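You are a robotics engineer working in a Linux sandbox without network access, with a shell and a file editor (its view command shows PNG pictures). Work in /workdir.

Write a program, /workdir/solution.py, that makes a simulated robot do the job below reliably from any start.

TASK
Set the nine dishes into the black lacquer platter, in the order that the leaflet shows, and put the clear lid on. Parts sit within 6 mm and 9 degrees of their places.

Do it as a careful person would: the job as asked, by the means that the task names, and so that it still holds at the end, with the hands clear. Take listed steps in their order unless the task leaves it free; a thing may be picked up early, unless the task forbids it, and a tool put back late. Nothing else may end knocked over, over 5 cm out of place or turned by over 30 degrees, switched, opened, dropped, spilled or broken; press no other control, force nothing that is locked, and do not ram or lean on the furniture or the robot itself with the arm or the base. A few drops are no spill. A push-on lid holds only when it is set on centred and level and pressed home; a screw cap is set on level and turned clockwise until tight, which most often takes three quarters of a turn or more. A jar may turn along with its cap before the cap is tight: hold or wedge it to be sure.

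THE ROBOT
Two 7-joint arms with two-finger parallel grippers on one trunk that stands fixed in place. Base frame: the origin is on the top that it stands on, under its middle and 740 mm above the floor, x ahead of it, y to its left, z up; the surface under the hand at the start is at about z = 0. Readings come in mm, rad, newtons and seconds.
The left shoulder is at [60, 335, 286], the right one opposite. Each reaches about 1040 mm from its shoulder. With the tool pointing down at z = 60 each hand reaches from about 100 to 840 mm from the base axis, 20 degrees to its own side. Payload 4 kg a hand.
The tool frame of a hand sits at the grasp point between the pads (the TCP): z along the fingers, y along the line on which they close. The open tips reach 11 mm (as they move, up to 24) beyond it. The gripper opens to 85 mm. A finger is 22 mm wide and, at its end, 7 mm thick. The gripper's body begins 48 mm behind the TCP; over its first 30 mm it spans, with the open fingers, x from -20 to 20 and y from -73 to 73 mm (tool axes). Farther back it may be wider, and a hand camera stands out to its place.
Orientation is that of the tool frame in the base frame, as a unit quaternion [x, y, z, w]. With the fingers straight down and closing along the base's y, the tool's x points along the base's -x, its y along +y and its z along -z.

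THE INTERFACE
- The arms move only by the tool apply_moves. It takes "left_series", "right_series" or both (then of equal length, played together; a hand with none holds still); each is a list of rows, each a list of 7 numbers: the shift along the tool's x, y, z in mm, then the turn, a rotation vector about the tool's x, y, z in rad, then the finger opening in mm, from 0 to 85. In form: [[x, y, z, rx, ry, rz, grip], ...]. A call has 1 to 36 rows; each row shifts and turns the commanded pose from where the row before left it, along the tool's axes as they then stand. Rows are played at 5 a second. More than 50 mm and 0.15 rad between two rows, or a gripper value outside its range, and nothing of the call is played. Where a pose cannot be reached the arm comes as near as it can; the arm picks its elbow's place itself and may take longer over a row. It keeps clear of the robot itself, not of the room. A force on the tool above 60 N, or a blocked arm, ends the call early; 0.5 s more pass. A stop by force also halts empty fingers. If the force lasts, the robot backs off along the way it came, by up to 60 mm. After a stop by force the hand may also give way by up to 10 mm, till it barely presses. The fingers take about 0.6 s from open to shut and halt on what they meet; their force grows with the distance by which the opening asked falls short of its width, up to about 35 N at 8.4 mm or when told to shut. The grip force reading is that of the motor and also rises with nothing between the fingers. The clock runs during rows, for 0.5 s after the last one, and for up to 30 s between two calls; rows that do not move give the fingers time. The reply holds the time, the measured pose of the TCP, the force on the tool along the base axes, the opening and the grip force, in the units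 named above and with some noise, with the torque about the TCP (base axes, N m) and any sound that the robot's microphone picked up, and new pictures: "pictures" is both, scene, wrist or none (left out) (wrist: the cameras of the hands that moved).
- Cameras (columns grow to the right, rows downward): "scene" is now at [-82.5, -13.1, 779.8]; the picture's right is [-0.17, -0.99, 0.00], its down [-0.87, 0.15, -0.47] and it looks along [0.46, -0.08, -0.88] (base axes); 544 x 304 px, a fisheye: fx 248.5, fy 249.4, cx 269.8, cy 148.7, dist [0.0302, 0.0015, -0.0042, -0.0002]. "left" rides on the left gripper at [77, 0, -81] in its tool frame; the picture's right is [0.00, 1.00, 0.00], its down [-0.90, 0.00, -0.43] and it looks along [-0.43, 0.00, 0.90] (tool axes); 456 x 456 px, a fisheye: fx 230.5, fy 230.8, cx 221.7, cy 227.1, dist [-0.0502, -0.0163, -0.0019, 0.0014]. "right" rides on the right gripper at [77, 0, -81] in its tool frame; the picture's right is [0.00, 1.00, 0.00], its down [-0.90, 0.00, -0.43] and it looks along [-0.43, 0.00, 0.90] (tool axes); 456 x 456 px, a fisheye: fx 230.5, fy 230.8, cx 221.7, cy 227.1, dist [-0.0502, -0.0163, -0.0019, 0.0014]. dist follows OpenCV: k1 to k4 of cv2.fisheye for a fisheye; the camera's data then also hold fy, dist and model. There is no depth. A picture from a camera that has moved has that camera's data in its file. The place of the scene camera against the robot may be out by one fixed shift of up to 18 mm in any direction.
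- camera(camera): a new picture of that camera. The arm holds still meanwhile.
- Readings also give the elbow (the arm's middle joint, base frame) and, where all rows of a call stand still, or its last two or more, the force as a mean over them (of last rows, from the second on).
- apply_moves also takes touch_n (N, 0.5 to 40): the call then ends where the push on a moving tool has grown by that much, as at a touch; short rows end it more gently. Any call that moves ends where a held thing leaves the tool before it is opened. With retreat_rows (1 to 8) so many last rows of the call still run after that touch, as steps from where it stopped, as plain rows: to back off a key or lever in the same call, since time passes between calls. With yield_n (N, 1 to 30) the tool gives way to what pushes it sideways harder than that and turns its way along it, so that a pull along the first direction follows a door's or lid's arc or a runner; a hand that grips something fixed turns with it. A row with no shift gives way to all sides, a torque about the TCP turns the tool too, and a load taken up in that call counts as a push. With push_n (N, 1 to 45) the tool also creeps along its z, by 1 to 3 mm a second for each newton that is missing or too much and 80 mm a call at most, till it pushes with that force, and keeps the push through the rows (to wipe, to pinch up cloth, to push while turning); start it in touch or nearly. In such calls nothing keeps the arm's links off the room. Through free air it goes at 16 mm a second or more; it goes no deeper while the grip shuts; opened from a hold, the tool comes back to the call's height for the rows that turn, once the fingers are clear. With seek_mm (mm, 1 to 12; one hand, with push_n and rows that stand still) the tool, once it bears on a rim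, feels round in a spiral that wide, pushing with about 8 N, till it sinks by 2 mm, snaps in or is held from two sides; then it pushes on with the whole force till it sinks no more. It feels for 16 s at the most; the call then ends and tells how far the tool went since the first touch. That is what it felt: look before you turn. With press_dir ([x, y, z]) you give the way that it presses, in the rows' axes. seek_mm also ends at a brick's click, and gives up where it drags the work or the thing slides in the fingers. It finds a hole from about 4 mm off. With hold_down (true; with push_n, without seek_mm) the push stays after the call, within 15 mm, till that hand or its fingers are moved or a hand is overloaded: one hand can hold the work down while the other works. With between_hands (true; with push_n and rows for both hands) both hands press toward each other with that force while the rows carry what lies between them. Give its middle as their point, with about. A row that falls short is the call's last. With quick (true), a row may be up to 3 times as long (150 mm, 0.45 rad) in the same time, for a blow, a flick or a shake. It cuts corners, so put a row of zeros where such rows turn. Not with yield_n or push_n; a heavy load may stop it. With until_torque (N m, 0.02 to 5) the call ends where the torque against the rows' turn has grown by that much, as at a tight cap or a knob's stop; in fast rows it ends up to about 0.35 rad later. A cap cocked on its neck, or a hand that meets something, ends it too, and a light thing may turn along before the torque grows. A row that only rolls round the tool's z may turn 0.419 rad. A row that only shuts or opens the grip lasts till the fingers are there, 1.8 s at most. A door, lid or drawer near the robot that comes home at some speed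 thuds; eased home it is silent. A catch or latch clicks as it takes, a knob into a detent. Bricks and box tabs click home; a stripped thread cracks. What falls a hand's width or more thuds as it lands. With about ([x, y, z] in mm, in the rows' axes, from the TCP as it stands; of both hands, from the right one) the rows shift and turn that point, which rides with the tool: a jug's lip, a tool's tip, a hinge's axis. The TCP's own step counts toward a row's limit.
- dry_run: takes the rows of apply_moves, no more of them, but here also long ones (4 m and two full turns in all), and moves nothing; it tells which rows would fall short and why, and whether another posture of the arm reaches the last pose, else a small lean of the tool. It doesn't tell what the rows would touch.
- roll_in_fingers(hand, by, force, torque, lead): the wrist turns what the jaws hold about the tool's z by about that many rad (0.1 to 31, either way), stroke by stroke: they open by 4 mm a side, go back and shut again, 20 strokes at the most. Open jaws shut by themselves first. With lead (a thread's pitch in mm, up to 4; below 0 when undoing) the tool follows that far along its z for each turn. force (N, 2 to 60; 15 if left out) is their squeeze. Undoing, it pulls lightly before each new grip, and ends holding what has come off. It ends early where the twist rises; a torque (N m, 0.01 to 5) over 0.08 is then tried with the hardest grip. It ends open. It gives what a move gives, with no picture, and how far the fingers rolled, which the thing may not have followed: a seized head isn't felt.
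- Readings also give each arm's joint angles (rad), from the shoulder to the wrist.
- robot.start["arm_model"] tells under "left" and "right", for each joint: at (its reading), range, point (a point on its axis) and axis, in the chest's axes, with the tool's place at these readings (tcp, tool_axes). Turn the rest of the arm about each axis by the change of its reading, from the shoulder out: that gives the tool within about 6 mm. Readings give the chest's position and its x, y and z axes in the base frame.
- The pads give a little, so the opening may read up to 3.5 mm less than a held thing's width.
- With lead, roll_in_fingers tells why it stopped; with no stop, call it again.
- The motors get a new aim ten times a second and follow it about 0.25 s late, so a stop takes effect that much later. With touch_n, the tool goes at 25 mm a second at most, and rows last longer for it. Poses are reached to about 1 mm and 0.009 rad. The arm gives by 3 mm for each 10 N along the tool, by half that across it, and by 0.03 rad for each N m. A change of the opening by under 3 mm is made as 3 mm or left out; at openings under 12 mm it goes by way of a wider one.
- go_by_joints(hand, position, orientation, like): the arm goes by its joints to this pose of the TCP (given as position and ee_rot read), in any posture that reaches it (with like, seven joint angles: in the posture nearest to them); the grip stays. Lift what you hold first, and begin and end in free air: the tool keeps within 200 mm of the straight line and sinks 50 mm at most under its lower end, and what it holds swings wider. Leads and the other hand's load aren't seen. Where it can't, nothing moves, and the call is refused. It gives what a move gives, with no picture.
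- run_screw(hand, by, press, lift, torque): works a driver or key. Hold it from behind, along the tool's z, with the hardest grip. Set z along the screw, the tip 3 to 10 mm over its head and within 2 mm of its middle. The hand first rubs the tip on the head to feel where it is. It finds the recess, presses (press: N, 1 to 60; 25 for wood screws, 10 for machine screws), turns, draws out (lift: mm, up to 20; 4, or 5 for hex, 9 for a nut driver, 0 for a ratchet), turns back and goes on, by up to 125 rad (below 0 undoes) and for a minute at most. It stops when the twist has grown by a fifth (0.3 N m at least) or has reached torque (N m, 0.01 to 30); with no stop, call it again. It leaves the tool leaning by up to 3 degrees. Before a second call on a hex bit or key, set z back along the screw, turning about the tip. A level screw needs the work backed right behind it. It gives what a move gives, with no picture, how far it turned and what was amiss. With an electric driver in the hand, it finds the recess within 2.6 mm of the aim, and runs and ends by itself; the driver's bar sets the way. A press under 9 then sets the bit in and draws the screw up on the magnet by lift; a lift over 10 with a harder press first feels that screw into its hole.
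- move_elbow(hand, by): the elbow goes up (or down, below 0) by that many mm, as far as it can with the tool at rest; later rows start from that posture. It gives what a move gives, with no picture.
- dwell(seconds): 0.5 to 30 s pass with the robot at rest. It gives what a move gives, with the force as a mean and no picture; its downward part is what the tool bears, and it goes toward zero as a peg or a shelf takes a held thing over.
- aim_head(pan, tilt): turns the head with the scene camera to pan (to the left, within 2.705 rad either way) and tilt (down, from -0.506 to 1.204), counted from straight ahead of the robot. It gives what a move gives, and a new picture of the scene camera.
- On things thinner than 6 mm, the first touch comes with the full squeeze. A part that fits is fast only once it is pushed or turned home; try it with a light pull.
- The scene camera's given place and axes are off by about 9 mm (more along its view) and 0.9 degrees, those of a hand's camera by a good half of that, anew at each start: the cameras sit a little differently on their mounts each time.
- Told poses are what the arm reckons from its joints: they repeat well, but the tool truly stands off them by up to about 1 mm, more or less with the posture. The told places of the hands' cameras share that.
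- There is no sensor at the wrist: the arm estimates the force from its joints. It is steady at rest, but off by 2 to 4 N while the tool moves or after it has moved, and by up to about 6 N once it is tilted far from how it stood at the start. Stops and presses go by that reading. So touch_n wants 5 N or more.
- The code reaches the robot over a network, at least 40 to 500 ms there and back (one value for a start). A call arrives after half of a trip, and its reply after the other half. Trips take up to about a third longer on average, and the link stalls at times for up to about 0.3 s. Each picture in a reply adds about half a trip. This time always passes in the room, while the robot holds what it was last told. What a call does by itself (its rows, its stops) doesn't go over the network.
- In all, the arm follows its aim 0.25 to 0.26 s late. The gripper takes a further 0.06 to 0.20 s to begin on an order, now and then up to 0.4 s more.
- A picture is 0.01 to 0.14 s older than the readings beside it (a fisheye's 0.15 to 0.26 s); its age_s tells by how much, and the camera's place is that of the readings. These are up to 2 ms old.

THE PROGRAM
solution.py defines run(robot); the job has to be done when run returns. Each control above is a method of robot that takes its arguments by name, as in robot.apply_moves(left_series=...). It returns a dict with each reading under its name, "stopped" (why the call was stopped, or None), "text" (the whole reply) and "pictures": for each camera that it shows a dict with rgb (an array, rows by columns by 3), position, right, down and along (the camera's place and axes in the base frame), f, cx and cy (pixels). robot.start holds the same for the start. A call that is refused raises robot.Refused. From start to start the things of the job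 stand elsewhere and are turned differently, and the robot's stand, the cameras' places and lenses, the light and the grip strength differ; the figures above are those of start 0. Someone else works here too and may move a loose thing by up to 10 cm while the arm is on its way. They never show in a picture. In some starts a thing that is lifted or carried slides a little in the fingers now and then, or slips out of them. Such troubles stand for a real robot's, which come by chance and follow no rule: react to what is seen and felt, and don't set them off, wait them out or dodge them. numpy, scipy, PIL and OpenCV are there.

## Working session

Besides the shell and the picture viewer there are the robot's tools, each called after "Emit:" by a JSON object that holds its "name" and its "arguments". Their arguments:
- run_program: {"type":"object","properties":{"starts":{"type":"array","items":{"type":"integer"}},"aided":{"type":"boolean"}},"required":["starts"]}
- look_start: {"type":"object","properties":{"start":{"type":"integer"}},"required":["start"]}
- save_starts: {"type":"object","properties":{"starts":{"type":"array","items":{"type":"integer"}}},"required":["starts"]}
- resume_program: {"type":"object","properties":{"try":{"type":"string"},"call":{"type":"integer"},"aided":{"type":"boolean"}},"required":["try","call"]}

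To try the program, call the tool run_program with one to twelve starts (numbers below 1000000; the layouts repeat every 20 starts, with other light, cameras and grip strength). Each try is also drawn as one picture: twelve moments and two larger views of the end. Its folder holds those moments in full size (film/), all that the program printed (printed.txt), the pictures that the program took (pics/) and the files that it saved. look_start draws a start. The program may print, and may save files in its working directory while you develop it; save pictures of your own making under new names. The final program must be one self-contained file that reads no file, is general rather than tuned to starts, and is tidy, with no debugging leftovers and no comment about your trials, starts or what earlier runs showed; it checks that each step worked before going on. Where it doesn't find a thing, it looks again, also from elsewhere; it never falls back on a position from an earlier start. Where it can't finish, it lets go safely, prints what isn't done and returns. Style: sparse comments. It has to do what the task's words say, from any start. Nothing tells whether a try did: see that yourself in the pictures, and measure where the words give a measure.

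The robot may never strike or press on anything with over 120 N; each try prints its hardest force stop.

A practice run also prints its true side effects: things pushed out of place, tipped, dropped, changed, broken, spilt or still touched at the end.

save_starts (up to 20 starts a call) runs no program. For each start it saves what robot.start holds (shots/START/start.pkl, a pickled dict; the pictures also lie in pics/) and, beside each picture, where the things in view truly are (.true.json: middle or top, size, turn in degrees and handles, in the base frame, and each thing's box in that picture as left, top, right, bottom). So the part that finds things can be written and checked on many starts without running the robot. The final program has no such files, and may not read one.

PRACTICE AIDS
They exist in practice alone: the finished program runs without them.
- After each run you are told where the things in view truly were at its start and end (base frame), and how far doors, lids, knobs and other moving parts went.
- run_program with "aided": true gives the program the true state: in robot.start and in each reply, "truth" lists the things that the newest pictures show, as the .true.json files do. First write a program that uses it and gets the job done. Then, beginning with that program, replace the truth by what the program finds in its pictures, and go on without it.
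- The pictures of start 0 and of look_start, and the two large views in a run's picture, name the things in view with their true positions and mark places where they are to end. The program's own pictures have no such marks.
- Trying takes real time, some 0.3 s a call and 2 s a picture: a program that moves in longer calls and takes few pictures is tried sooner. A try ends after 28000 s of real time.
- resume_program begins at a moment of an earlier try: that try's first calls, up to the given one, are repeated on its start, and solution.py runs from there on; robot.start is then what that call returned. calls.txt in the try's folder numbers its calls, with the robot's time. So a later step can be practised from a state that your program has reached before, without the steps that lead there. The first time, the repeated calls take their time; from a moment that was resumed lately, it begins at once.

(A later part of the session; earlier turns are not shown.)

```bash
cd /workdir; cat src/d_job.py
```

```text
# ---------------------------------------------------------------- the job

# A way to hold a body: width across the pads, opening to go over it, places for the pads, ways to face, cost.
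Hold = namedtuple("Hold", "width opening spots facings cost")
ALL_ROUND = tuple(np.arange(8) * EIGHTH)
HOLDS = {WEDGE: [Hold(56, 66, ((0, 0, 27), (0, -2, 27), (0, 2, 27)), (PI / 2, -PI / 2), 0),
                 Hold(70, 84, ((26, 0, 23),), (0, PI), 8)],
         CUP: [Hold(58, 68, ((0, 0, 43),), ALL_ROUND, 0)],
         LID: [Hold(26, 44, ((0, 0, 58),), ALL_ROUND, 0)]}
LEANS = (0, 0.12, -0.12, 0.25, -0.25, 0.4, -0.4)
STEEP_LEANS = (0.52, -0.52, 0.62, -0.62, 0.74, 0.85)
SLOT_RADIUS = 58.5
TOPPLED = 0.4
NUDGED = 100.0
DETOURS = (0, 130)
SURVEYS = ((330, 280, 1.6, 0), (300, 240, 2.2, 0.2), (340, 230, 1.1, -0.15))
Plan = namedtuple("Plan", "cost arm hold grasp target")


def symmetries(body):
    return [flat(0, 0, 0, k * EIGHTH) for k in range(1 if body is WEDGE else 8)]


def look_alikes(body, frame):
    """Poses that may be mistaken for one another: a wedge is nearly a triangle, and the cup nearly round."""
    turns = {WEDGE: (0, 112.5, -112.5), CUP: (0, 22.5)}.get(body, (0,))
    return [frame @ flat(4.6, 0, 0, np.radians(turn)) @ flat(-4.6, 0, 0) for turn in turns]


def grasps(body, direct):
    """Holds, each with near-alike poses of the tool on the body and a cost; few of them suit the platter."""
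    for hold in HOLDS[body][:1] if direct else HOLDS[body]:
        pads = pose(UP * (6 - fingertip(hold.width)))
        for lean in LEANS if direct else LEANS + STEEP_LEANS:
            for facing in hold.facings:
                alike = [tool_down(spot, facing, lean) @ pads for spot in hold.spots]
                yield hold, alike, hold.cost + 14 * abs(lean) + 2 * (lean < 0)


def toppled_grasps(body):
    """Holds across two parallel faces of a dish, from all round their edge."""
    middle = UP * body.high / 2
    pairs = [(normal, UP, 2 * body.reach[0]) for normal in body.normals[:1 if body is WEDGE else 4]]
    for across, first, width in [(UP, heading(0), body.high), *pairs]:
        hold = Hold(width, width + 12, (), (), 0)
        room = body.limits - body.faces @ (middle - width / 2 * across)
        for angle, way in product(np.arange(24) * PI / 12, (across, -across)):
            out = apply(pose(turn=angle * across), first)
            edge = min(gap / rate for gap, rate in zip(room, body.faces @ out) if rate > 0.01)
            grasp = pose(middle + out * (edge - 14 + fingertip(width)))
            grasp[:3, :3] = np.transpose([np.cross(out, way), way, -out])
            yield hold, [grasp], 0


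def ways_to_right(body, frame):
    """Poses on the table, with costs, from which a toppled dish falls on its bottom, or if upside down on its side."""
    downs = [(-UP, 0)] + [(np.sin(0.62) * normal - np.cos(0.62) * UP, 3) for normal in body.normals]
    if tilt_of(frame) > 1.9:
        downs += [(np.sin(1.27) * heading(angle) + np.cos(1.27) * UP, 8) for angle in (PI / 2, -PI / 2)]
    for (down, cost), yaw in product(downs, ALL_ROUND):
        turned = flat(0, 0, 0, yaw) @ resting(down) @ pose(-UP * body.high / 2)
        yield shifted(turned, -UP * underside(body, turned)), cost


class Job:
    def __init__(self, robot):
        self.robot = robot
        self.arms = [Arm(robot, "left"), Arm(robot, "right")]
        self.active = None
        self.things, self.lost, self.done, self.leaflet = {}, {}, [], []
        self.overview, self.close_views, self.failed = [], [], []
        self.on_table = [arm.shoulder[:2] for arm in self.arms]
        self.surveys = self.leeway = 0
        self.unchecked = self.pressed = False
        self.random = np.random.default_rng(0)
        self.carried = self.held = self.hold = None

    # ------------------------------------------------------------ what stands where

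    def obstacles(self, but=None, opaque=False):
        things = {name: frame for name, frame in self.things.items() if name not in (but, self.carried)}
        bodies = [(BODIES[name], frame) for name, frame in things.items() if not (opaque and name == "lid")]
        return bodies + ([(KNOB, things["lid"])] if "lid" in things else []) + self.leaflet + ROBOT

    def place_of(self, name):
        if name in ("lid", "pancake"):
            return self.things["platter"] @ flat(0, 0, LEDGE if name == "lid" else FLOOR)
        turn = flat(0, 0, 0, -EIGHTH * list(FOODS).index(name))
        return self.things["platter"] @ turn @ flat(SLOT_RADIUS, 0, FLOOR)

    def in_place(self, name, ease=1.0):
        off = inv(self.place_of(name)) @ self.things[name]
        turn = wrap(yaw_of(off), 2 * PI if BODIES[name] is WEDGE else EIGHTH)
        return max(np.hypot(*off[:2, 3]) / 4, abs(off[2, 3]) / 3.5, abs(turn) / 0.1, tilt_of(off) / 0.08) < ease

    def toppled(self, name):
        return name in FOODS and tilt_of(self.things[name]) > TOPPLED

    def missing(self):
        return [name for name in (*FOODS, "lid") if name not in self.done]

    def move_platter(self, frame):
        """Notes a new pose of the platter, and so of all that it holds."""
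        change = frame @ inv(self.things["platter"])
        for name in ["platter", *self.done]:
            self.things[name] = change @ self.things[name]

    def adopt_platter(self, frame, views):
        """Takes that of the eight alike poses which suits the dishes already set, else the one facing ahead."""
        def misfit(option):
            change = option @ inv(self.things["platter"])
            return sum(min(unlike(food_colour(view, WEDGE, change @ self.things[name]), name) for view in views)
                       for name in self.done if BODIES[name] is WEDGE) + 0.1 * abs(yaw_of(option))

        level = flat(*frame[:2, 3], 0, yaw_of(frame))
        self.things.setdefault("platter", level)
        self.move_platter(min((level @ turn for turn in symmetries(PLATTER)), key=misfit))

    # ------------------------------------------------------------ getting about

    def use(self, arm):
        if self.active not in (None, arm):
            self.park(self.active)
        self.active = arm

    def park(self, arm):
        rest = arm.from_polar([330, 1.15 * arm.sign, 300, 0, 0, 0])
        try:
            self.travel(arm, rest)
        except OutOfReach:
            arm.follow([arm.within_reach(shifted(arm.aim, UP * max(0.0, 300 - arm.aim[2, 3])))])
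        if arm.wound_up() or apart(arm.now, rest)[0] > 30:
            with suppress(self.robot.Refused):
                arm.unwind(rest)
        if apart(arm.now, rest)[0] > 100:
            raise Trouble(f"the {arm.side} hand did not get out of the way")

    def passes(self, points, berth):
        """Whether the points are `berth` off the leaflet, and above all things near them even if these were moved."""
        lowest = points[:, 2].min()
        low = points[points[:, 2] < lowest + 30] * (1, 1, 0)
        for body, frame in self.obstacles():
            if body in (*BODIES.values(), KNOB):
                top = apply(frame, vertices(body))[:, 2].max()
                if lowest < top + (10 if self.carried else 20) and clearance(low + UP * top, [(body, frame)]) < NUDGED:
                    return False
        return clearance(points, self.leaflet) > berth and clearance(points, ROBOT) > 3

    def routes(self, arm, goal):
        """Routes to a pose: the lowest clear ones first, high ones as a last resort."""
        skin = hand_skin(arm.grip)[::5]
        if self.carried:
            skin = np.vstack([skin, apply(self.held, BODIES[self.carried].skin(20))])

        def berth(tool):
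            return min(50.0, 12 + 0.3 * min(distance(tool, arm.aim), distance(tool, goal)))

        for ahead in DETOURS:
            for height in range(60, 330, 12):
                route = arm.route(goal, height, ahead)
                if all(self.passes(apply(tool, skin), berth(tool)) for tool in route[:-1]):
                    yield route
                    break
        for ahead in DETOURS:
            yield arm.route(goal, 330, ahead)

    def travel(self, arm, goal):
        route = next(filter(arm.can_follow, self.routes(arm, goal)), None)
        if route is None:
            raise OutOfReach(f"the {arm.side} hand has no way there")
        through = arm.follow(route, rest=2)
        self.feel_hold(arm)
        if not through:
            raise Trouble(f"the {arm.side} hand did not get through ({arm.reply['stopped'] or 'out of reach'})")

    def look(self, arm, tool):
        self.use(arm)
        self.travel(arm, tool)
        return arm.picture()

    def look_at(self, arm, point, height, aside, away_from=()):
        """A picture of a point from `height` above it, with the camera `aside` off the vertical."""
        options = []
        now = arm.polar(arm.aim)[3]
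        bearing = np.arctan2(*(point - arm.shoulder)[1::-1])
        for twist in np.linspace(-2.4, 2.4, 13):
            facing = bearing + twist
            tool = arm.within_reach(tool_down(point + (aside - 77) * heading(facing) + UP * (height - 81), facing))
            eye = apply(tool, (77, 0, -81))
            cost = np.linalg.norm(eye - point - aside * heading(facing) - UP * height) + 6 * abs(twist - now)
            cost += sum(max(0.0, 1.4 * aside - np.linalg.norm((eye - view.eye)[:2])) for view in away_from)
            if any(body.hides(apply(inv(frame), eye), apply(inv(frame), point), 15) for body, frame in ROBOT):
                cost += 200
            room = clearance(apply(tool, hand_skin(85)), self.leaflet + ROBOT)
            if abs(arm.polar(tool)[3]) < 2.7 and room > 15:
                options.append((cost + max(0.0, 50 - room), tool))
        for _, tool in sorted(options, key=lambda option: option[0]):
            with suppress(OutOfReach):
                return self.look(arm, tool)
        raise Trouble("there is no place to look from")

    def arm_for(self, frame):
        """The arm that works best over a place."""
        def ease(arm):
            across = np.linalg.norm(frame[:2, 3] - arm.shoulder[:2] * (1, -1))
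            slack = arm.slack(tool_down((*frame[:2, 3], 60), 0))
            return min(slack, 3 * (across - 220), 40) + 25 * (arm is self.active)
        return max(self.arms, key=ease)

    # ------------------------------------------------------------ looking

    def take_overview(self):
        """Pictures of the whole table, from other places each time."""
        radius, height, twist, turn = SURVEYS[self.surveys % len(SURVEYS)]
        self.surveys += 1
        self.overview = []
        for arm in sorted(self.arms, key=lambda arm: arm is not self.active):
            for bearing, facing in ((-1.0, -1), (-0.25, -1), (0.05, 1), (0.85, 1)):
                polar = [radius, arm.sign * (bearing + turn), height, arm.sign * facing * twist, 0, 0]
                try:
                    self.overview.append(self.look(arm, arm.from_polar(polar)))
                except Trouble as trouble:
                    print("A view is left out:", trouble)
        sightings = [(sighting, view) for view in self.overview for sighting in find_platter(view)]
        if not sightings:
            raise Trouble("the platter is not to be seen")
        (_, _, frame), view = min(sightings, key=lambda s: distance(s[0][2], s[1].frame) - 500 * s[0][0])
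        self.adopt_platter(frame, [view])
        self.leaflet = self.leaflet or find_leaflet(self.overview, frame)

    def read_overview(self):
        """Tells the dishes apart by their colours, each food once, and finds the lid."""
        sightings = [(*sighting, view) for view in self.overview for sighting in find_dishes(view)]
        dishes = distinct(sightings, 40)
        costs = np.full((len(FOODS), len(dishes)), 20.0)
        for j, (_, kind, frame, _) in enumerate(dishes):
            same = [s for s in sightings if distance(s[2], frame) < 25 and BODIES[s[1]] is BODIES[kind]]
            colours = [food_colour(view, BODIES[kind], at) for _, _, at, view in same]
            sure = min(1.0, sum(s[0] - 0.45 for s in same))
            for i, name in enumerate(FOODS):
                if BODIES[name] is BODIES[kind] and sure > 0.17:
                    costs[i, j] = min(20.0, min(unlike(colour, name) for colour in colours) - 4 * sure)
        for i, j in zip(*linear_sum_assignment(costs)):
            if costs[i, j] < 2.5 and list(FOODS)[i] not in self.done:
                self.things[list(FOODS)[i]] = dishes[j][2]
        lids = [s for view in self.overview for s in find_lid(view)
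                if distance(s[2], self.things["platter"]) > 150 or len(self.done) == len(FOODS)]
        if lids:
            def backing(lid):
                return lid[0] + sum(s[0] - 0.5 for s in lids if distance(s[2], lid[2]) < 30)
            self.things["lid"] = max(lids, key=backing)[2]

    def calibrate(self, arm):
        """Finds how the arm's camera sits on its mount, from views of the platter."""
        centre = self.things["platter"][:3, 3]
        bearing = np.arctan2(*(centre - arm.shoulder)[1::-1])
        views = []
        for twist, height, back in ((-1.6, 190, 40), (-1.6, 105, -30), (0, 100, 50), (1.6, 105, -30), (1.6, 190, 60)):
            tool = tool_down(centre + UP * height - back * heading(bearing + twist), bearing + twist)
            with suppress(OutOfReach):
                views.append(self.look(arm, arm.within_reach(tool)))
        if len(views) < 4:
            raise Trouble(f"the {arm.side} hand can't get round the platter")
        frame, _ = fit(PLATTER, self.things["platter"], views, LEVEL, (30, 24, 16, 12, 8, 5, 3, 2, 2), arm=arm)
        if min(fit(PLATTER, frame, [view], FIXED, (2,))[1] for view in views) < 0.6:
            arm.mount = np.eye(4)
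            raise Trouble(f"the {arm.side} camera's views of the platter disagree")
        self.move_platter(frame)

    def prepare(self):
        waiting = self.arms[::-1]
        for _ in range(5):
            try:
                for arm in self.arms:
                    self.park(arm)
                self.take_overview()
                while waiting:
                    self.calibrate(waiting[0])
                    waiting.pop(0)
                self.read_overview()
                if all(name in self.things for name in BODIES):
                    return
            except Trouble as trouble:
                print("Looking again:", trouble)
        if waiting:
            raise Trouble("the cameras could not be checked against the platter")

    def measure(self, name, views, guesses, least):
        """The best fit of a thing to the views from some rough poses, or None."""
        body, others = BODIES[name], self.obstacles(name, opaque=True)
        others = [other for other in others if other[0] is not body or min(distance(other[1], g) for g in guesses) > 30]
        fits = [best_fit(body, [guess], views, STANDING, others) for guess in guesses]
        if len(views) > 1:
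            fits = [fit_tilt(body, frame, views, others) for frame, _ in fits]
< truncated lines 296-402 >
...me] @ grasp, hold, name) + 2 * (arm is not self.active)
                for target, extra in targets:
                    if taking + extra < best.cost:
                        total = taking + extra + self.strain(arm, target @ grasp, hold, name)
                        best = Plan(total, arm, hold, grasp, target) if total < best.cost else best
            plans.append(best)
        return sorted((plan for plan in plans if plan.cost < np.inf), key=lambda plan: plan.cost)

    def free_spots(self, name):
        """Clear places on the table, among the things on it, from which an upright hand can go on."""
        body, goal = BODIES[name], self.place_of(name)
        takers = [arm for arm in self.arms if arm.slack(tool_down(apply(goal, UP * 60), 0)) > -30]
        radius = np.linalg.norm(body.corners(0), axis=1).max()
        disc = np.vstack([octagon(share * radius, 0).corners(0) for share in (0.3, 0.7, 1.1)])
        table = cv2.convexHull(np.float32(self.on_table))
        spots = []
        for x in range(140, 520, 20):
            for y in range(-600, 601, 20):
                spot = flat(x, y, 0)
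                room = clearance(apply(spot, octagon(radius, 0).corners(10)), self.obstacles(name))
                if (room < 15 or cv2.pointPolygonTest(table, (x, y), False) < 0
                        or not any(arm.slack(tool_down((x, y, 60), 0)) > 25 for arm in takers)):
                    continue
                patches = [view.colours(apply(spot, disc[None])) for view in self.overview]
                rough = min([np.ptp(np.log(rgb[..., 1] + 10)) for rgb, seen in patches if seen.all()] + [1.0])
                way = distance(spot, self.things[name]) + 0.5 * distance(spot, goal)
                spots.append((10 * max(0, rough - 0.12) + 0.06 * max(0, 60 - room) + 0.004 * way, name, spot))
        return [(spot, -cost) for cost, _, spot in distinct([(-cost, name, spot) for cost, _, spot in spots], 50)]

    def resting_places(self, name):
        """Poses on free spots, turned much as the thing is to end, each with a cost."""
        if self.toppled(name):
            return [(spot @ turned, cost + extra) for spot, cost in self.free_spots(name)[:4]
                    for turned, extra in ways_to_right(BODIES[name], self.things[name])]
        yaw = yaw_of(self.place_of(name))
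        return [(spot @ flat(0, 0, 0, yaw + turn), cost + abs(turn))
                for spot, cost in self.free_spots(name)[:10] for turn in (0, 1, -1)]

    def choose(self, name):
        """A plan that the arm can carry out: to the thing's place, or else to a spot on the way."""
        ways = (False, True) if self.unchecked or self.toppled(name) else (True, False)
        for leeway, direct in product((0, 4), ways):
            self.leeway = leeway
            for plan in self.plans(name, direct)[:30]:
                if direct and plan.cost > 22:
                    break
                arm, taking, leaving = plan.arm, self.things[name] @ plan.grasp, plan.target @ plan.grasp
                self.use(arm)
                if any(arm.can_follow(arm.route(taking, 120, ahead) + arm.route(leaving, 120, ahead, taking))
                       for ahead in DETOURS):
                    return plan, direct
        raise Trouble(f"no hand can take the {name}")

    # ------------------------------------------------------------ handling

    def slipped(self, arm):
        return self.carried is not None and arm.width < self.hold.width - 8

    def feel_hold(self, arm):
        if self.slipped(arm):
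            raise Trouble(f"the {self.carried} slipped out")

    def creep(self, arm, path, speed=5.0, force=9):
        """Moves until something is felt; tells whether the way was free."""
        free = arm.follow(path, speed, touch_n=force)
        self.feel_hold(arm)
        return free

    def pick(self, name, plan):
        arm, body, hold = plan.arm, BODIES[name], plan.hold
        arm.grip = float(hold.opening)
        frame = self.things[name]
        back = -(frame @ plan.grasp)[:3, 2] if self.toppled(name) else frame[:3, 2]
        view = self.look(arm, shifted(frame @ plan.grasp, 36 * back))
        if self.close_views:
            others = self.obstacles(name, opaque=True)
            frame, _ = fit_tilt(body, frame, [*self.close_views, view], others)
            frame, support = fit(body, frame, [view], SETTLED, (5, 3, 2, 2), others)
            if support < 0.5:
                raise Trouble(f"the {name} has moved")
            self.things[name] = frame
        if not self.creep(arm, [shifted(frame @ plan.grasp, 28 * back), frame @ plan.grasp]):
            arm.follow([shifted(arm.aim, 36 * back)])
            raise Trouble(f"the fingers met something beside the {name}")
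        arm.set_grip(hold.width - 10)
        if not hold.width - 5 < arm.width < hold.width + 2.5:
            self.let_go(arm, min(85, hold.opening + 6), back)
            raise Trouble(f"the fingers missed the {name}")
        self.carried, self.held, self.hold, self.pressed = name, inv(plan.grasp), hold, False
        arm.follow([shifted(arm.aim, 14 * unit(back + UP))], 7)
        self.feel_hold(arm)

    def let_go(self, arm, opening, up=UP):
        if self.carried:
            self.things[self.carried] = arm.now @ self.held
        self.carried = None
        arm.set_grip(opening)
        arm.follow([arm.within_reach(shifted(arm.aim, 40 * up))], 14)

    def check_hold(self, view):
        """Measures how the carried thing sits in the fingers."""
        body = BODIES[self.carried]
        fingers, view.blockers = view.blockers, view.blockers if body is LID else view.blockers[:1]
        guesses = [view.tool @ self.held @ pose(-UP * sunk) for sunk in (0, 5)]
        slid, tipped = (best_fit(body, guesses, [view], freedom, reach=14) for freedom in (SLID, TIPPED))
        frame, support = tipped if tipped[1] > slid[1] + 0.13 else slid
        view.blockers = fingers
        if support < 0.4:
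            raise Trouble(f"the {self.carried} sits badly in the fingers")
        self.held = inv(view.tool) @ frame
        if body is not LID:
            view.blockers.append((body, frame))

    def bring(self, frame):
        """The tool pose that has the carried thing at `frame`."""
        return frame @ inv(self.held)

    def hover(self, arm, name, turn, offset):
        """Holds the thing over its place until a picture shows both to be lined up."""
        for _ in range(4):
            before = self.place_of(name) @ turn
            view = self.look(arm, arm.within_reach(self.bring(before @ pose(offset))))
            self.check_hold(view)
            if not self.check_platter(view):
                self.find_platter_again(arm)
            elif distance(before, self.place_of(name)) < 8:
                tool = self.bring(self.place_of(name) @ turn)
                if self.room(tool, self.hold, name) < -2 or not arm.can_follow([tool]):
                    raise Trouble(f"the {name} can't be set in as it is held")
                return
        raise Trouble("the platter could not be made out")

    def height_over(self, arm, target):
        return (inv(target) @ arm.now @ self.held)[2, 3]

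    def set_wedge(self, arm, name):
        """Down a little outside its place, in between its neighbours, and out to the platter's wall."""
        side = -1.5 if len(self.done) < 7 else 0.0
        self.hover(arm, name, np.eye(4), (4, side, 46))
        target = self.place_of(name)

        def via(*stops):
            return [self.bring(target @ pose(stop)) for stop in stops]

        rim = LIP - FLOOR + 3
        arm.follow(via((4, side, 40)), 15)
        if not self.creep(arm, via((4, side, rim)), 3):
            raise Trouble(f"the {name} met a neighbour")
        for inward in (1.2, 2.2, 3.2):
            self.creep(arm, via((-inward, 0, rim)), 2)
            if self.creep(arm, via((-inward, 0, 3)), 2) or self.height_over(arm, target) < 5:
                break
            arm.follow(via((-inward, 0, rim)), 5)
        else:
            raise Trouble(f"the {name} does not go in")
        self.creep(arm, via((0.8, 0, max(2.5, self.height_over(arm, target) + 1))), 1)
        self.creep(arm, via((0.5, 0, -5)), 1, 6)
        self.let_go(arm, 64)

    def goes_down(self, arm, target, start):
        """Lowers the carried thing from `start` above a pose; tells whether it got there, else backs off."""
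        self.creep(arm, [self.bring(shifted(target, UP * start))], 3)
        self.creep(arm, [self.bring(shifted(target, UP * 3))], 2)
        if self.height_over(arm, target) < 4:
            self.creep(arm, [self.bring(shifted(target, -UP * 6))], 1, 6)
        if self.height_over(arm, target) < 2.5:
            return True
        arm.follow([shifted(arm.aim, UP * 5)], 5)
        return False

    def set_centred(self, arm, name, turn):
        """Sets the pancake dish or the lid; where it catches, lines it up anew and tries a little to each side."""
        high, start = (46, 38) if name == "pancake" else (50, 11)
        for size in (0, 1.7, 3):
            self.hover(arm, name, turn, UP * high)
            target = self.place_of(name) @ turn
            arm.follow([self.bring(shifted(target, UP * (high - 4)))], 15)
            shifts = [0 * UP] + [size * heading(k * PI / 2 + size) for k in range(4) if size]
            if any(self.goes_down(arm, target @ pose(shift), start) for shift in shifts):
                break
            self.creep(arm, [shifted(arm.aim, UP * (high - self.height_over(arm, target)))], 5)
        else:
            raise Trouble(f"the {name} does not go in")
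        if name == "lid":
            arm.follow([], rest=8, push_n=20, press_dir=list(-arm.now[2, :3]))
            self.pressed = True
        self.let_go(arm, self.hold.opening)

    def set_down(self, arm, spot):
        """Leaves the carried thing on the table or a board."""
        view = self.look(arm, arm.within_reach(self.bring(shifted(spot, UP * 70))))
        if self.held[2, 2] < -0.6:
            with suppress(Trouble):
                self.check_hold(view)
        if not self.creep(arm, [self.bring(shifted(spot, UP * z)) for z in (65, 16)]):
            raise Trouble("the spot is taken")
        self.creep(arm, [self.bring(shifted(spot, UP * -8))], 1.5, 6)
        self.let_go(arm, self.hold.opening, -arm.now[:3, 2] if tilt_of(spot) > TOPPLED else UP)

    def empty_hand(self):
        """After a trouble: sets down what is still held, or notes where it was lost."""
        arm, name = self.active, self.carried
        tried = []
        while self.carried:
            if self.slipped(arm):
                lost = arm.now @ self.held
                self.let_go(arm, self.hold.opening)
                self.things[name] = flat(*lost[:2, 3], 4, yaw_of(lost))
                self.unchecked |= distance(lost, self.things["platter"]) < 250
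                return
            self.things[name] = arm.now @ self.held
            spots = [(self.strain(arm, self.bring(spot), self.hold, name) + cost, spot)
                     for spot, cost in self.resting_places(name)
                     if all(distance(spot, other) > 40 for other in tried)]
            cost, spot = min(spots, key=lambda s: s[0], default=(np.inf, None))
            if cost == np.inf or len(tried) > 3:
                arm.follow([shifted(arm.aim, -UP * (underside(BODIES[name], self.things[name]) + 8))], 3, touch_n=7)
                self.let_go(arm, self.hold.opening)
                return
            tried.append(spot)
            try:
                self.set_down(arm, spot)
            except Trouble as trouble:
                print("Trying another spot:", trouble)

    def seen_in_place(self, name, view, ease=1.0):
        frame = self.measure(name, [view], [self.place_of(name)], 0.6)
        if frame is not None:
            self.things[name] = frame
        return frame is not None and self.in_place(name, ease)

    def confirm(self, arm, name):
        view = self.look_at(arm, apply(self.things[name], UP * BODIES[name].high), 190, 30)
        self.check_platter(view)
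        return self.seen_in_place(name, view)

    def recheck(self):
        """Looks over the dishes that were set; those no longer in their places are to be done again."""
        arm = self.arm_for(self.things["platter"])
        for _ in range(3):
            view = self.look_at(arm, apply(self.things["platter"], UP * 40), 220, 20)
            if self.check_platter(view):
                break
            self.find_platter_again(arm)
        else:
            raise Trouble("the platter could not be made out")
        for name in list(self.done):
            if not self.seen_in_place(name, view, 1.35):
                self.done.remove(name)
        self.unchecked = False

    def attempt(self, name):
        """Takes a thing to its place, or a step toward that; tells whether it is there."""
        self.locate(name)
        there = self.in_place(name) and (name != "lid" or self.pressed)
        if self.unchecked and (there or distance(self.things[name], self.things["platter"]) > 140):
            self.recheck()
        if there or name != self.missing()[0]:
            return there
        plan, direct = self.choose(name)
        turn = inv(self.place_of(name)) @ plan.target
        self.failed.append((plan.arm, self.things[name] @ plan.grasp))
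        self.pick(name, plan)
        if not direct:
            self.set_down(plan.arm, plan.target)
            return False
        if BODIES[name] is WEDGE:
            self.set_wedge(plan.arm, name)
        else:
            self.set_centred(plan.arm, name, turn)
        return self.confirm(plan.arm, name)

    def work(self):
        self.prepare()
        self.on_table += list(apply(self.things["platter"], PLATTER.corners(0))[:, :2])
        self.on_table += [frame[:2, 3] + (-40, y) for _, frame in self.leaflet for y in (-200, 200)]
        attempts = Counter()
        while self.missing():
            name = self.missing()[0]
            attempts[name] += 1
            if attempts[name] > 15:
                raise Trouble(f"the {name} could not be set in its place")
            try:
                if self.attempt(name):
                    self.done.append(name)
                    self.unchecked |= self.missing() == ["lid"] and attempts["lid"] == 0
            except Trouble as trouble:
                print("Trying again:", trouble)
                self.empty_hand()
                if self.active.wound_up():
                    with suppress(Trouble):
                        self.park(self.active)


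def run(robot):
    job = Job(robot)
    try:
        job.work()
    except (Trouble, robot.Refused) as trouble:
        print("Stopped:", trouble)
    print("Not done: " + ", ".join(job.missing()) if job.missing() else "The platter is filled and its lid is on.")
    with suppress(Trouble, robot.Refused):
        job.empty_hand()
        job.park(job.active or job.arms[0])
```

```bash
cd /workdir; sed -n 296,404p src/d_job.py
```

```text
        frame, support = max(fits, key=lambda f: f[1])
        if support < least:
            return None
        if body is LID:
            return frame if max(knob_contrast(view, frame) for view in views) > 8 else None
        return frame if any(may_hold(view, frame, name) for view in views) else None

    def locate(self, name):
        """Measures a thing from two sides, and notes where its neighbours stand."""
        if name not in self.things:
            self.take_overview()
            self.read_overview()
        if name not in self.things and name not in self.lost:
            raise Trouble(f"the {name} is not to be seen")
        body, rough = BODIES[name], self.things.setdefault(name, self.lost.get(name))
        arm = self.arm_for(rough)
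        first = self.look_at(arm, apply(rough, UP * body.high), 240 if body is LID else 190, 20)
        sightings = find_dishes(first) + (find_lid(first) if name == "lid" else [])
        guesses = [rough] + [frame for _, kind, frame in sightings if kind == name]
        for quality, kind, frame in sightings:
            if quality > 0.75 and kind not in (name, *self.done):
                self.things[kind] = frame
        frame = self.measure(name, [first], [g for guess in guesses for g in look_alikes(body, guess)], 0.5)
        if frame is not None:
            self.things[name] = frame
            second = self.look_at(arm, apply(frame, UP * body.high), 170 if body is LID else 150, 85, [first])
            frame = self.measure(name, [first, second], look_alikes(body, frame), 0.6)
            self.close_views = [first, second]
        if frame is None:
            frame = self.search_round(arm, name)
        if frame is None:
            self.lost[name] = self.things.pop(name)
            raise Trouble(f"the {name} is not where it was")
        self.things[name] = frame
        self.on_table.append(frame[:2, 3])

    def search_round(self, arm, name):
        """Looks from all sides for a thing that may have rolled off, toppled or landed on something."""
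        body = BODIES[name]
        near = self.things[name][:3, 3] * (1, 1, 0) + UP * 35
        taken = [apply(frame, UP * BODIES[other].high / 2) for other, frame in self.things.items()
                 if other in FOODS and name not in (other, "lid")]
        for _ in range(2):
            views = []
            for aside in (40, 100, 100, 100):
                views.append(self.look_at(arm, near, 230 if body is LID else 190, aside, views))
            frame, rating = find_fallen(views, name, near, taken, self.random)
            found = rating > (0.39 if body is LID else 0.58)
            near, before = apply(frame, UP * body.high / 2), near
            if found and np.linalg.norm(near - before) < 80:
                break
        self.close_views = []
        if not found or tilt_of(frame) > TOPPLED:
            return frame if found else None
        exact = self.measure(name, views, [frame], 0.6)
        if exact is not None:
            self.close_views = views
            return exact
        return frame if body is LID or any(may_hold(view, frame, name) for view in views) else None

    def check_platter(self, view):
        """Measures the platter anew; tells whether it was found."""
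        others = self.obstacles("platter", opaque=True)
        frame, support = fit(PLATTER, self.things["platter"], [view], LEVEL, (8, 5, 3, 2, 2), others)
        if support > 0.6:
            self.move_platter(frame)
        return support > 0.6

    def find_platter_again(self, arm):
        view = self.look_at(arm, self.things["platter"][:3, 3], 330, 20)
        sightings = find_platter(view)
        if not sightings:
            raise Trouble("the platter is not where it was")
        self.adopt_platter(sightings[0][2], [view])

    # ------------------------------------------------------------ planning

    def room(self, tool, hold, name):
        """The space left round the hand where it takes or leaves a thing."""
        points = apply(tool, np.vstack([hand_skin(hold.opening), hand_skin(hold.width)]))
        near = [(part, frame) for body, frame in self.obstacles(name) if distance(frame, tool) < 400
                for part in (PLATTER_WALLS if body is PLATTER else [body])]
        return min(clearance(points, near), points[:, 2].min() - 9) + self.leeway

    def strain(self, arm, tool, hold, name):
        """The cost of having the tool at a pose to take or leave a thing; infinite where it can't be."""
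        if tilt_of(tool @ FLIP) > 1.0:
            return np.inf
        slack = min(arm.slack(tool), arm.slack(shifted(tool, UP * 50)) + 4)
        if slack < 0 or (room := self.room(tool, hold, name)) < -1:
            return np.inf
        twist = abs(arm.polar(tool)[3])
        cramped = max(0, 40 - clearance(apply(tool, hand_skin(85)[::5]), ROBOT))
        failures = sum(other is arm and np.less(apart(tool, tried), (20, 0.2)).all() for other, tried in self.failed)
        return (0.15 * (max(0, 25 - slack) + cramped) + 5 * max(0, twist - 2.0) + 0.2 * twist + 8 / (room + 2)
                + 5 * failures)

    def plans(self, name, direct):
        """Ways to take a thing and leave it in its place, or else at a spot on the way; the best first."""
        body, goal = BODIES[name], self.place_of(name)
        targets = [(goal @ turn, 0) for turn in symmetries(body)] if direct else self.resting_places(name)
        ways = [*grasps(body, direct), *(toppled_grasps(body) if self.toppled(name) and not direct else ())]
        plans = []
        for arm, (hold, alike, cost) in product(self.arms, ways):
            best = Plan(np.inf, arm, hold, None, None)
            for grasp in alike:
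                taking = cost + self.strain(arm, self.things[name] @ grasp, hold, name) + 2 * (arm is not self.active)
                for target, extra in targets:
                    if taking + extra < best.cost:
```

```bash
cd /workdir; cat src/a_base.py; cat dev_hook.py; cat t22.py; ls runs/025/*; cat score.py
```

```text
"""Fills the nine dish platter as its leaflet shows and puts the lid on.

Lengths are in mm, angles in rad, poses are 4 x 4 matrices in the base frame.
"""
from collections import Counter, namedtuple
from contextlib import suppress
from functools import lru_cache
from itertools import product

import cv2
import numpy as np
from scipy.ndimage import gaussian_filter1d, maximum_filter
from scipy.optimize import linear_sum_assignment
from scipy.spatial.transform import Rotation

PI = np.pi
EIGHTH = PI / 4
UP = np.array([0.0, 0.0, 1.0])


class Trouble(Exception):
    """A step did not work."""


class OutOfReach(Trouble):
    """A move was not begun, since the arm could not have finished it."""


# ---------------------------------------------------------------- poses

def unit(v):
    return v / (np.linalg.norm(v, axis=-1, keepdims=True) + 1e-12)


def wrap(angle, period=2 * PI):
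    return (angle + period / 2) % period - period / 2


def pose(at=(0, 0, 0), turn=(0, 0, 0)):
    out = np.eye(4)
    out[:3, :3] = Rotation.from_rotvec(turn).as_matrix()
    out[:3, 3] = at
    return out


def flat(x, y, z, yaw=0.0):
    return pose((x, y, z), (0, 0, yaw))


def resting(down):
    """The turn that makes a direction point straight down."""
    return pose(turn=Rotation.align_vectors([-UP], [down])[0].as_rotvec())


def inv(frame):
    return np.linalg.inv(frame)


def apply(frame, points):
    return np.asarray(points, float) @ frame[:3, :3].T + frame[:3, 3]


def shifted(frame, by):
    return pose(by) @ frame


def turn_of(frame):
    return Rotation.from_matrix(frame[:3, :3]).as_rotvec()


def yaw_of(frame):
    return np.arctan2(frame[1, 0] - frame[0, 1], frame[0, 0] + frame[1, 1])


def tilt_of(frame):
    return np.arccos(np.clip(frame[2, 2], -1, 1))


def apart(a, b):
    """Distance and angle between two poses."""
    return np.linalg.norm(a[:3, 3] - b[:3, 3]), np.linalg.norm(turn_of(inv(a) @ b))


def heading(angle):
    return np.array([np.cos(angle), np.sin(angle), 0.0])


FLIP = np.diag([1.0, -1.0, -1.0, 1.0])


def tool_down(at, facing, lean=0.0):
    """The tool pointing down, its camera toward `facing`; `lean` tips the wrist away from there."""
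    return flat(*at, facing) @ FLIP @ pose(turn=(0, lean, 0))

import pickle as _pk, time as _tm, traceback as _tb, functools as _ft
np.set_printoptions(precision=1,suppress=True,linewidth=200)
_LOG=[];_OUT=open('debug.txt','w');_S={'tag':'','job':None,'clock':0,'truth':{}}
_print=print
def _log(*a):
    _print(f"{_S['clock']:6.1f}",*a,file=_OUT,flush=True)
def print(*a): _log('PRINT',*a);_print(*a)
def _tn(n): return {'lacquer platter':'platter','platter lid':'lid'}.get(n,n.replace(' dish',''))
def _p(f): return f"{f[:3,3].round(1)} yaw {np.degrees(yaw_of(f)):.1f} tilt {np.degrees(tilt_of(f)):.1f}"
def _err(n,f):
    t=_S['truth'].get(n)
    if not t: return ''
    b=BODIES[n];h=69 if b is LID else b.high
    return f" ERR {apply(f,[0,0,h/2])-t['centre']} {np.degrees(wrap(yaw_of(f)-np.radians(t['yaw']+90*(b is WEDGE)),2*PI if b is WEDGE else EIGHTH)):.1f} tilt {t['tilt']}"
class _R:
    def __init__(s,r): s.r=r;s.start=r.start;s.Refused=r.Refused;s.n=0
    def __getattr__(s,k):
        def f(**kw):
            r=getattr(s.r,k)(**kw);s.n+=1
            _S['clock']=r.get('clock',_S['clock'])
            for t in r.get('truth',[]) or []: _S['truth'][_tn(t['name'])]=t
            if k=='apply_moves':
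                sd='left' if 'left_series' in kw else 'right';o={a:b for a,b in kw.items() if 'series' not in a}
                extra=[l for l in r['text'].split('\n') if l and not l.startswith(('left','right','clock','chest','head'))]
                if o or r['stopped'] or extra: _log('   #',s.n,sd,len(kw[sd+'_series']),o,r[sd+'_position'],'F',r[sd+'_contact_force'],'w',r[sd+'_grip_width'],r[sd+'_grip_force'],(r['stopped'] or '')[:150].replace('the force on the tool changed by as much as was asked','TOUCH').split('; the comm')[0],str(extra)[:200] if extra and not r['stopped'] else '')
            if k=='dry_run' and 'fall short' in r['text']: _log('   dry',kw.keys(),r['text'][r['text'].find('(row'):][:90].replace('\n',' '))
            if k=='camera':
                sd=kw['camera'];a=[a for a in _S['job'].arms if a.side==sd][0];j=_S['job']
                _LOG.append((_S['tag'],sd,{**{q:v for q,v in a.reply.items() if q not in('text','pictures')},'pictures':r['pictures'],'truth':r.get('truth',[]),'mount':a.mount,'things':dict(j.things),'held':j.held,'carried':j.carried,'done':list(j.done)}))
                _log('   pic',len(_LOG)-1,'#',s.n,sd,_S['tag'],a.joints)
            return r
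        return f
def _wrap(name,after=None):
    f=getattr(Job,name)
    def g(self,*a,**k):
        old=_S['tag'];_S['tag']=name+' '+' '.join(x for x in a if isinstance(x,str));t=_tm.process_time()
        try: r=f(self,*a,**k)
        finally: _S['tag']=old
        if after: _log(name,after(self,r,*a),f'({_tm.process_time()-t:.1f}s)')
        return r
    setattr(Job,name,g)
_wrap('take_overview',lambda j,r:_p(j.things['platter'])+str([f[:2,3] for b,f in j.leaflet]))
_wrap('read_overview',lambda j,r:''.join('\n          '+n+' '+_p(f)+_err(n,f) for n,f in j.things.items()))
_wrap('calibrate',lambda j,r,a:f"{a.side} {a.mount[:3,3]} {turn_of(a.mount)*1000} "+_err('platter',j.things['platter']))
_wrap('locate',lambda j,r,n:n+' '+_p(j.things[n])+_err(n,j.things[n]))
_wrap('choose',lambda j,r,n:f"{n} {r[0].arm.side} direct={r[1]} w{r[0].hold.width} cost {r[0].cost:.1f} lean {tilt_of(r[0].grasp@FLIP):.2f} take {r[0].arm.polar(j.things[n]@r[0].grasp).round(2).tolist()} leave {r[0].arm.polar(r[0].target@r[0].grasp).round(2).tolist()}")
_wrap('pick',lambda j,r,n,p:f"{n} w {p.arm.width} "+_p(j.things[n])+_err(n,j.things[n]))
_wrap('hover',lambda j,r,a,n,*_:'platter '+_p(j.things['platter'])+_err('platter',j.things['platter']))
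_wrap('recheck',lambda j,r:j.done);_wrap('search_round',lambda j,r,a,n:n+' '+(_p(r)+_err(n,r) if r is not None else 'None'));_wrap('set_wedge');_wrap('set_centred');_wrap('set_down');_wrap('find_platter_again',lambda j,r,a:_p(j.things['platter']))
_wrap('confirm',lambda j,r,a,n:f"{n} {r} off "+_p(inv(j.place_of(n))@j.things[n])+_err(n,j.things[n]))
_ch=Job.check_hold
def _ch2(j,v):
    h=j.held;_ch(j,v);d=inv(h)@j.held;_log('  hold change',apply(d,UP*BODIES[j.carried].high)-UP*BODIES[j.carried].high,np.degrees(turn_of(d)),_err(j.carried,v.tool@j.held))
Job.check_hold=_ch2
_lg=Job.let_go
def _lg2(j,a,*r):
    if j.carried and 'platter' in j.things: _log('  let go at',_p(inv(j.place_of(j.carried))@a.now@j.held))
    _lg(j,a,*r)
Job.let_go=_lg2
_ff=find_fallen
def find_fallen(v,n,*a):
    r=_ff(v,n,*a);_log('  fallen',round(r[1],2),_p(r[0]),_err(n,r[0]));return r
_fit=fit
def fit(body,frame,views,freedom,*a,**k):
    r=_fit(body,frame,views,freedom,*a,**k)
    if freedom in(SETTLED,TIPPED,LEVEL,FREE,UPRIGHT) and not(freedom is FREE and len(views)==1): _log('     fit',{SETTLED:'settled',TIPPED:'hand',LEVEL:'level',FREE:'free',UPRIGHT:'upright'}[freedom],round(r[1],2),(r[0]-frame)[:3,3],round(np.degrees(tilt_of(r[0])),1))
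    return r
_pl=Arm.play
def _pl2(a,rows,**k):
    t=a.aim
    for row in rows: t=t@pose(row[:3],row[3:6])
    ok=_pl(a,rows,**k)
    if not ok and not a.reply['stopped']: _log('SHORT',a.side,len(rows),np.round(apart(t,a.now),3).tolist(),a.polar(t).round(2).tolist(),a.joints,[l for l in a.reply['text'].split('\n') if 'short' in l or 'allow' in l])
    return ok
Arm.play=_pl2
_uw=Arm.unwind
def _uw2(a,g):
    j=a.joints;_uw(a,g);_log('unwind',a.side,j,a.joints,apart(a.now,g),[l for l in a.reply['text'].split('\n') if not l.startswith(('left','right','chest','head'))])
Arm.unwind=_uw2
_ji=Job.__init__
def _ji2(j,r): _ji(j,r);_S['job']=j
Job.__init__=_ji2
_run=run
def run(robot):
    try: _run(_R(robot))
    except Exception: print(_tb.format_exc())
    for t in robot.camera(camera='scene').get('truth',[]) or []:
        if 'leaflet' in t['name']: _print('leaflet at end',t['centre'],t['yaw'])
    _pk.dump(_LOG,open('log.pkl','wb'));_print('clock',_S['clock'],'pics',len(_LOG))
from t11 import *
V=loadrun('014_start7');j=Job(FR);j.things=dict(V[25].r['things']);a=j.arms[0]
ramp=Prism(np.radians([0,148,270]),(200,0,0),-220,220);j.leaflet=[(ramp,pose((534.7,-38.7,0),(PI/2,0,0)))]
def show(tag,goal):
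    skin=hand_skin(a.grip)
    if j.carried: skin=np.vstack([skin,apply(j.held,WEDGE.skin(5))])
    for r in j.routes(a,goal):
        c=[clearance(apply(t,skin),j.leaflet) for t in r];k=np.argmin(c);P=apply(r[k],skin);q=ramp.gap(apply(inv(j.leaflet[0][1]),P)).argmin()
        print(tag,len(r),'zmax',round(max(t[2,3] for t in r)),'xmax',round(max(t[0,3] for t in r)),'clear',round(min(c),1),'at',k,r[k][:3,3],'pt',P[q],'tool',skin[q])
a.aim=a.now=a.from_polar([330,1.15,300,0,0,0]);a.joints=[0]*7;a.grip=66.;show('to',V[25].tool)
a.aim=shifted(V[25].tool,-22*UP);a.joints=V[25].r['left_joint angles'];a.grip=46.;j.carried='cucumber';j.held=V[26].r['held'];show('from',V[26].tool)
# true leaflet plane from a view
v=V[26];im=cv2.resize(v.rgb.clip(0,255).astype(np.uint8),None,fx=2,fy=2)
ims=[]
for v in (V[0],V[3],V[4],V[7]):
    im=cv2.resize(v.rgb.clip(0,255).astype(np.uint8),None,fx=2,fy=2)
    for y in (-250,170):
        for t in np.linspace(0,1,20):
            for dx,col in ((166,(0,255,0)),(193,(0,0,255))):
                u=v.project(np.array([538.5+dx*t,y,265*t]))*2;cv2.circle(im,tuple(int(x) for x in u),1,col,-1)
    ims.append(im)
save('v/x.png',grid(ims,2))
import numpy as np,sys
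def score(txt):
    for line in txt.strip().split('\n'):
        s,*v=line.split();v=np.array(v,float).reshape(11,4);p=v[0];a0=(p[3]+22.5)%45-22.5;D=[];A=[];Z=[]
        for k,t in enumerate(v[1:]):
            a=a0-45*k;r=58.5*(k<8);D.append(np.hypot(*(t[:2]-p[:2]-r*np.array([np.cos(np.radians(a)),np.sin(np.radians(a))]))))
            A.append(abs((t[3]+90-a+180)%360-180) if k<8 else abs((t[3]-p[3]+22.5)%45-22.5));Z.append(abs(t[2]-(25 if k<8 else 32 if k==8 else 52)))
        print(s,'worst mm',round(max(D),1),'deg',max(A),'height',max(Z))
score(sys.stdin.read())ls: cannot access 'runs/025/*': No such file or directory
```

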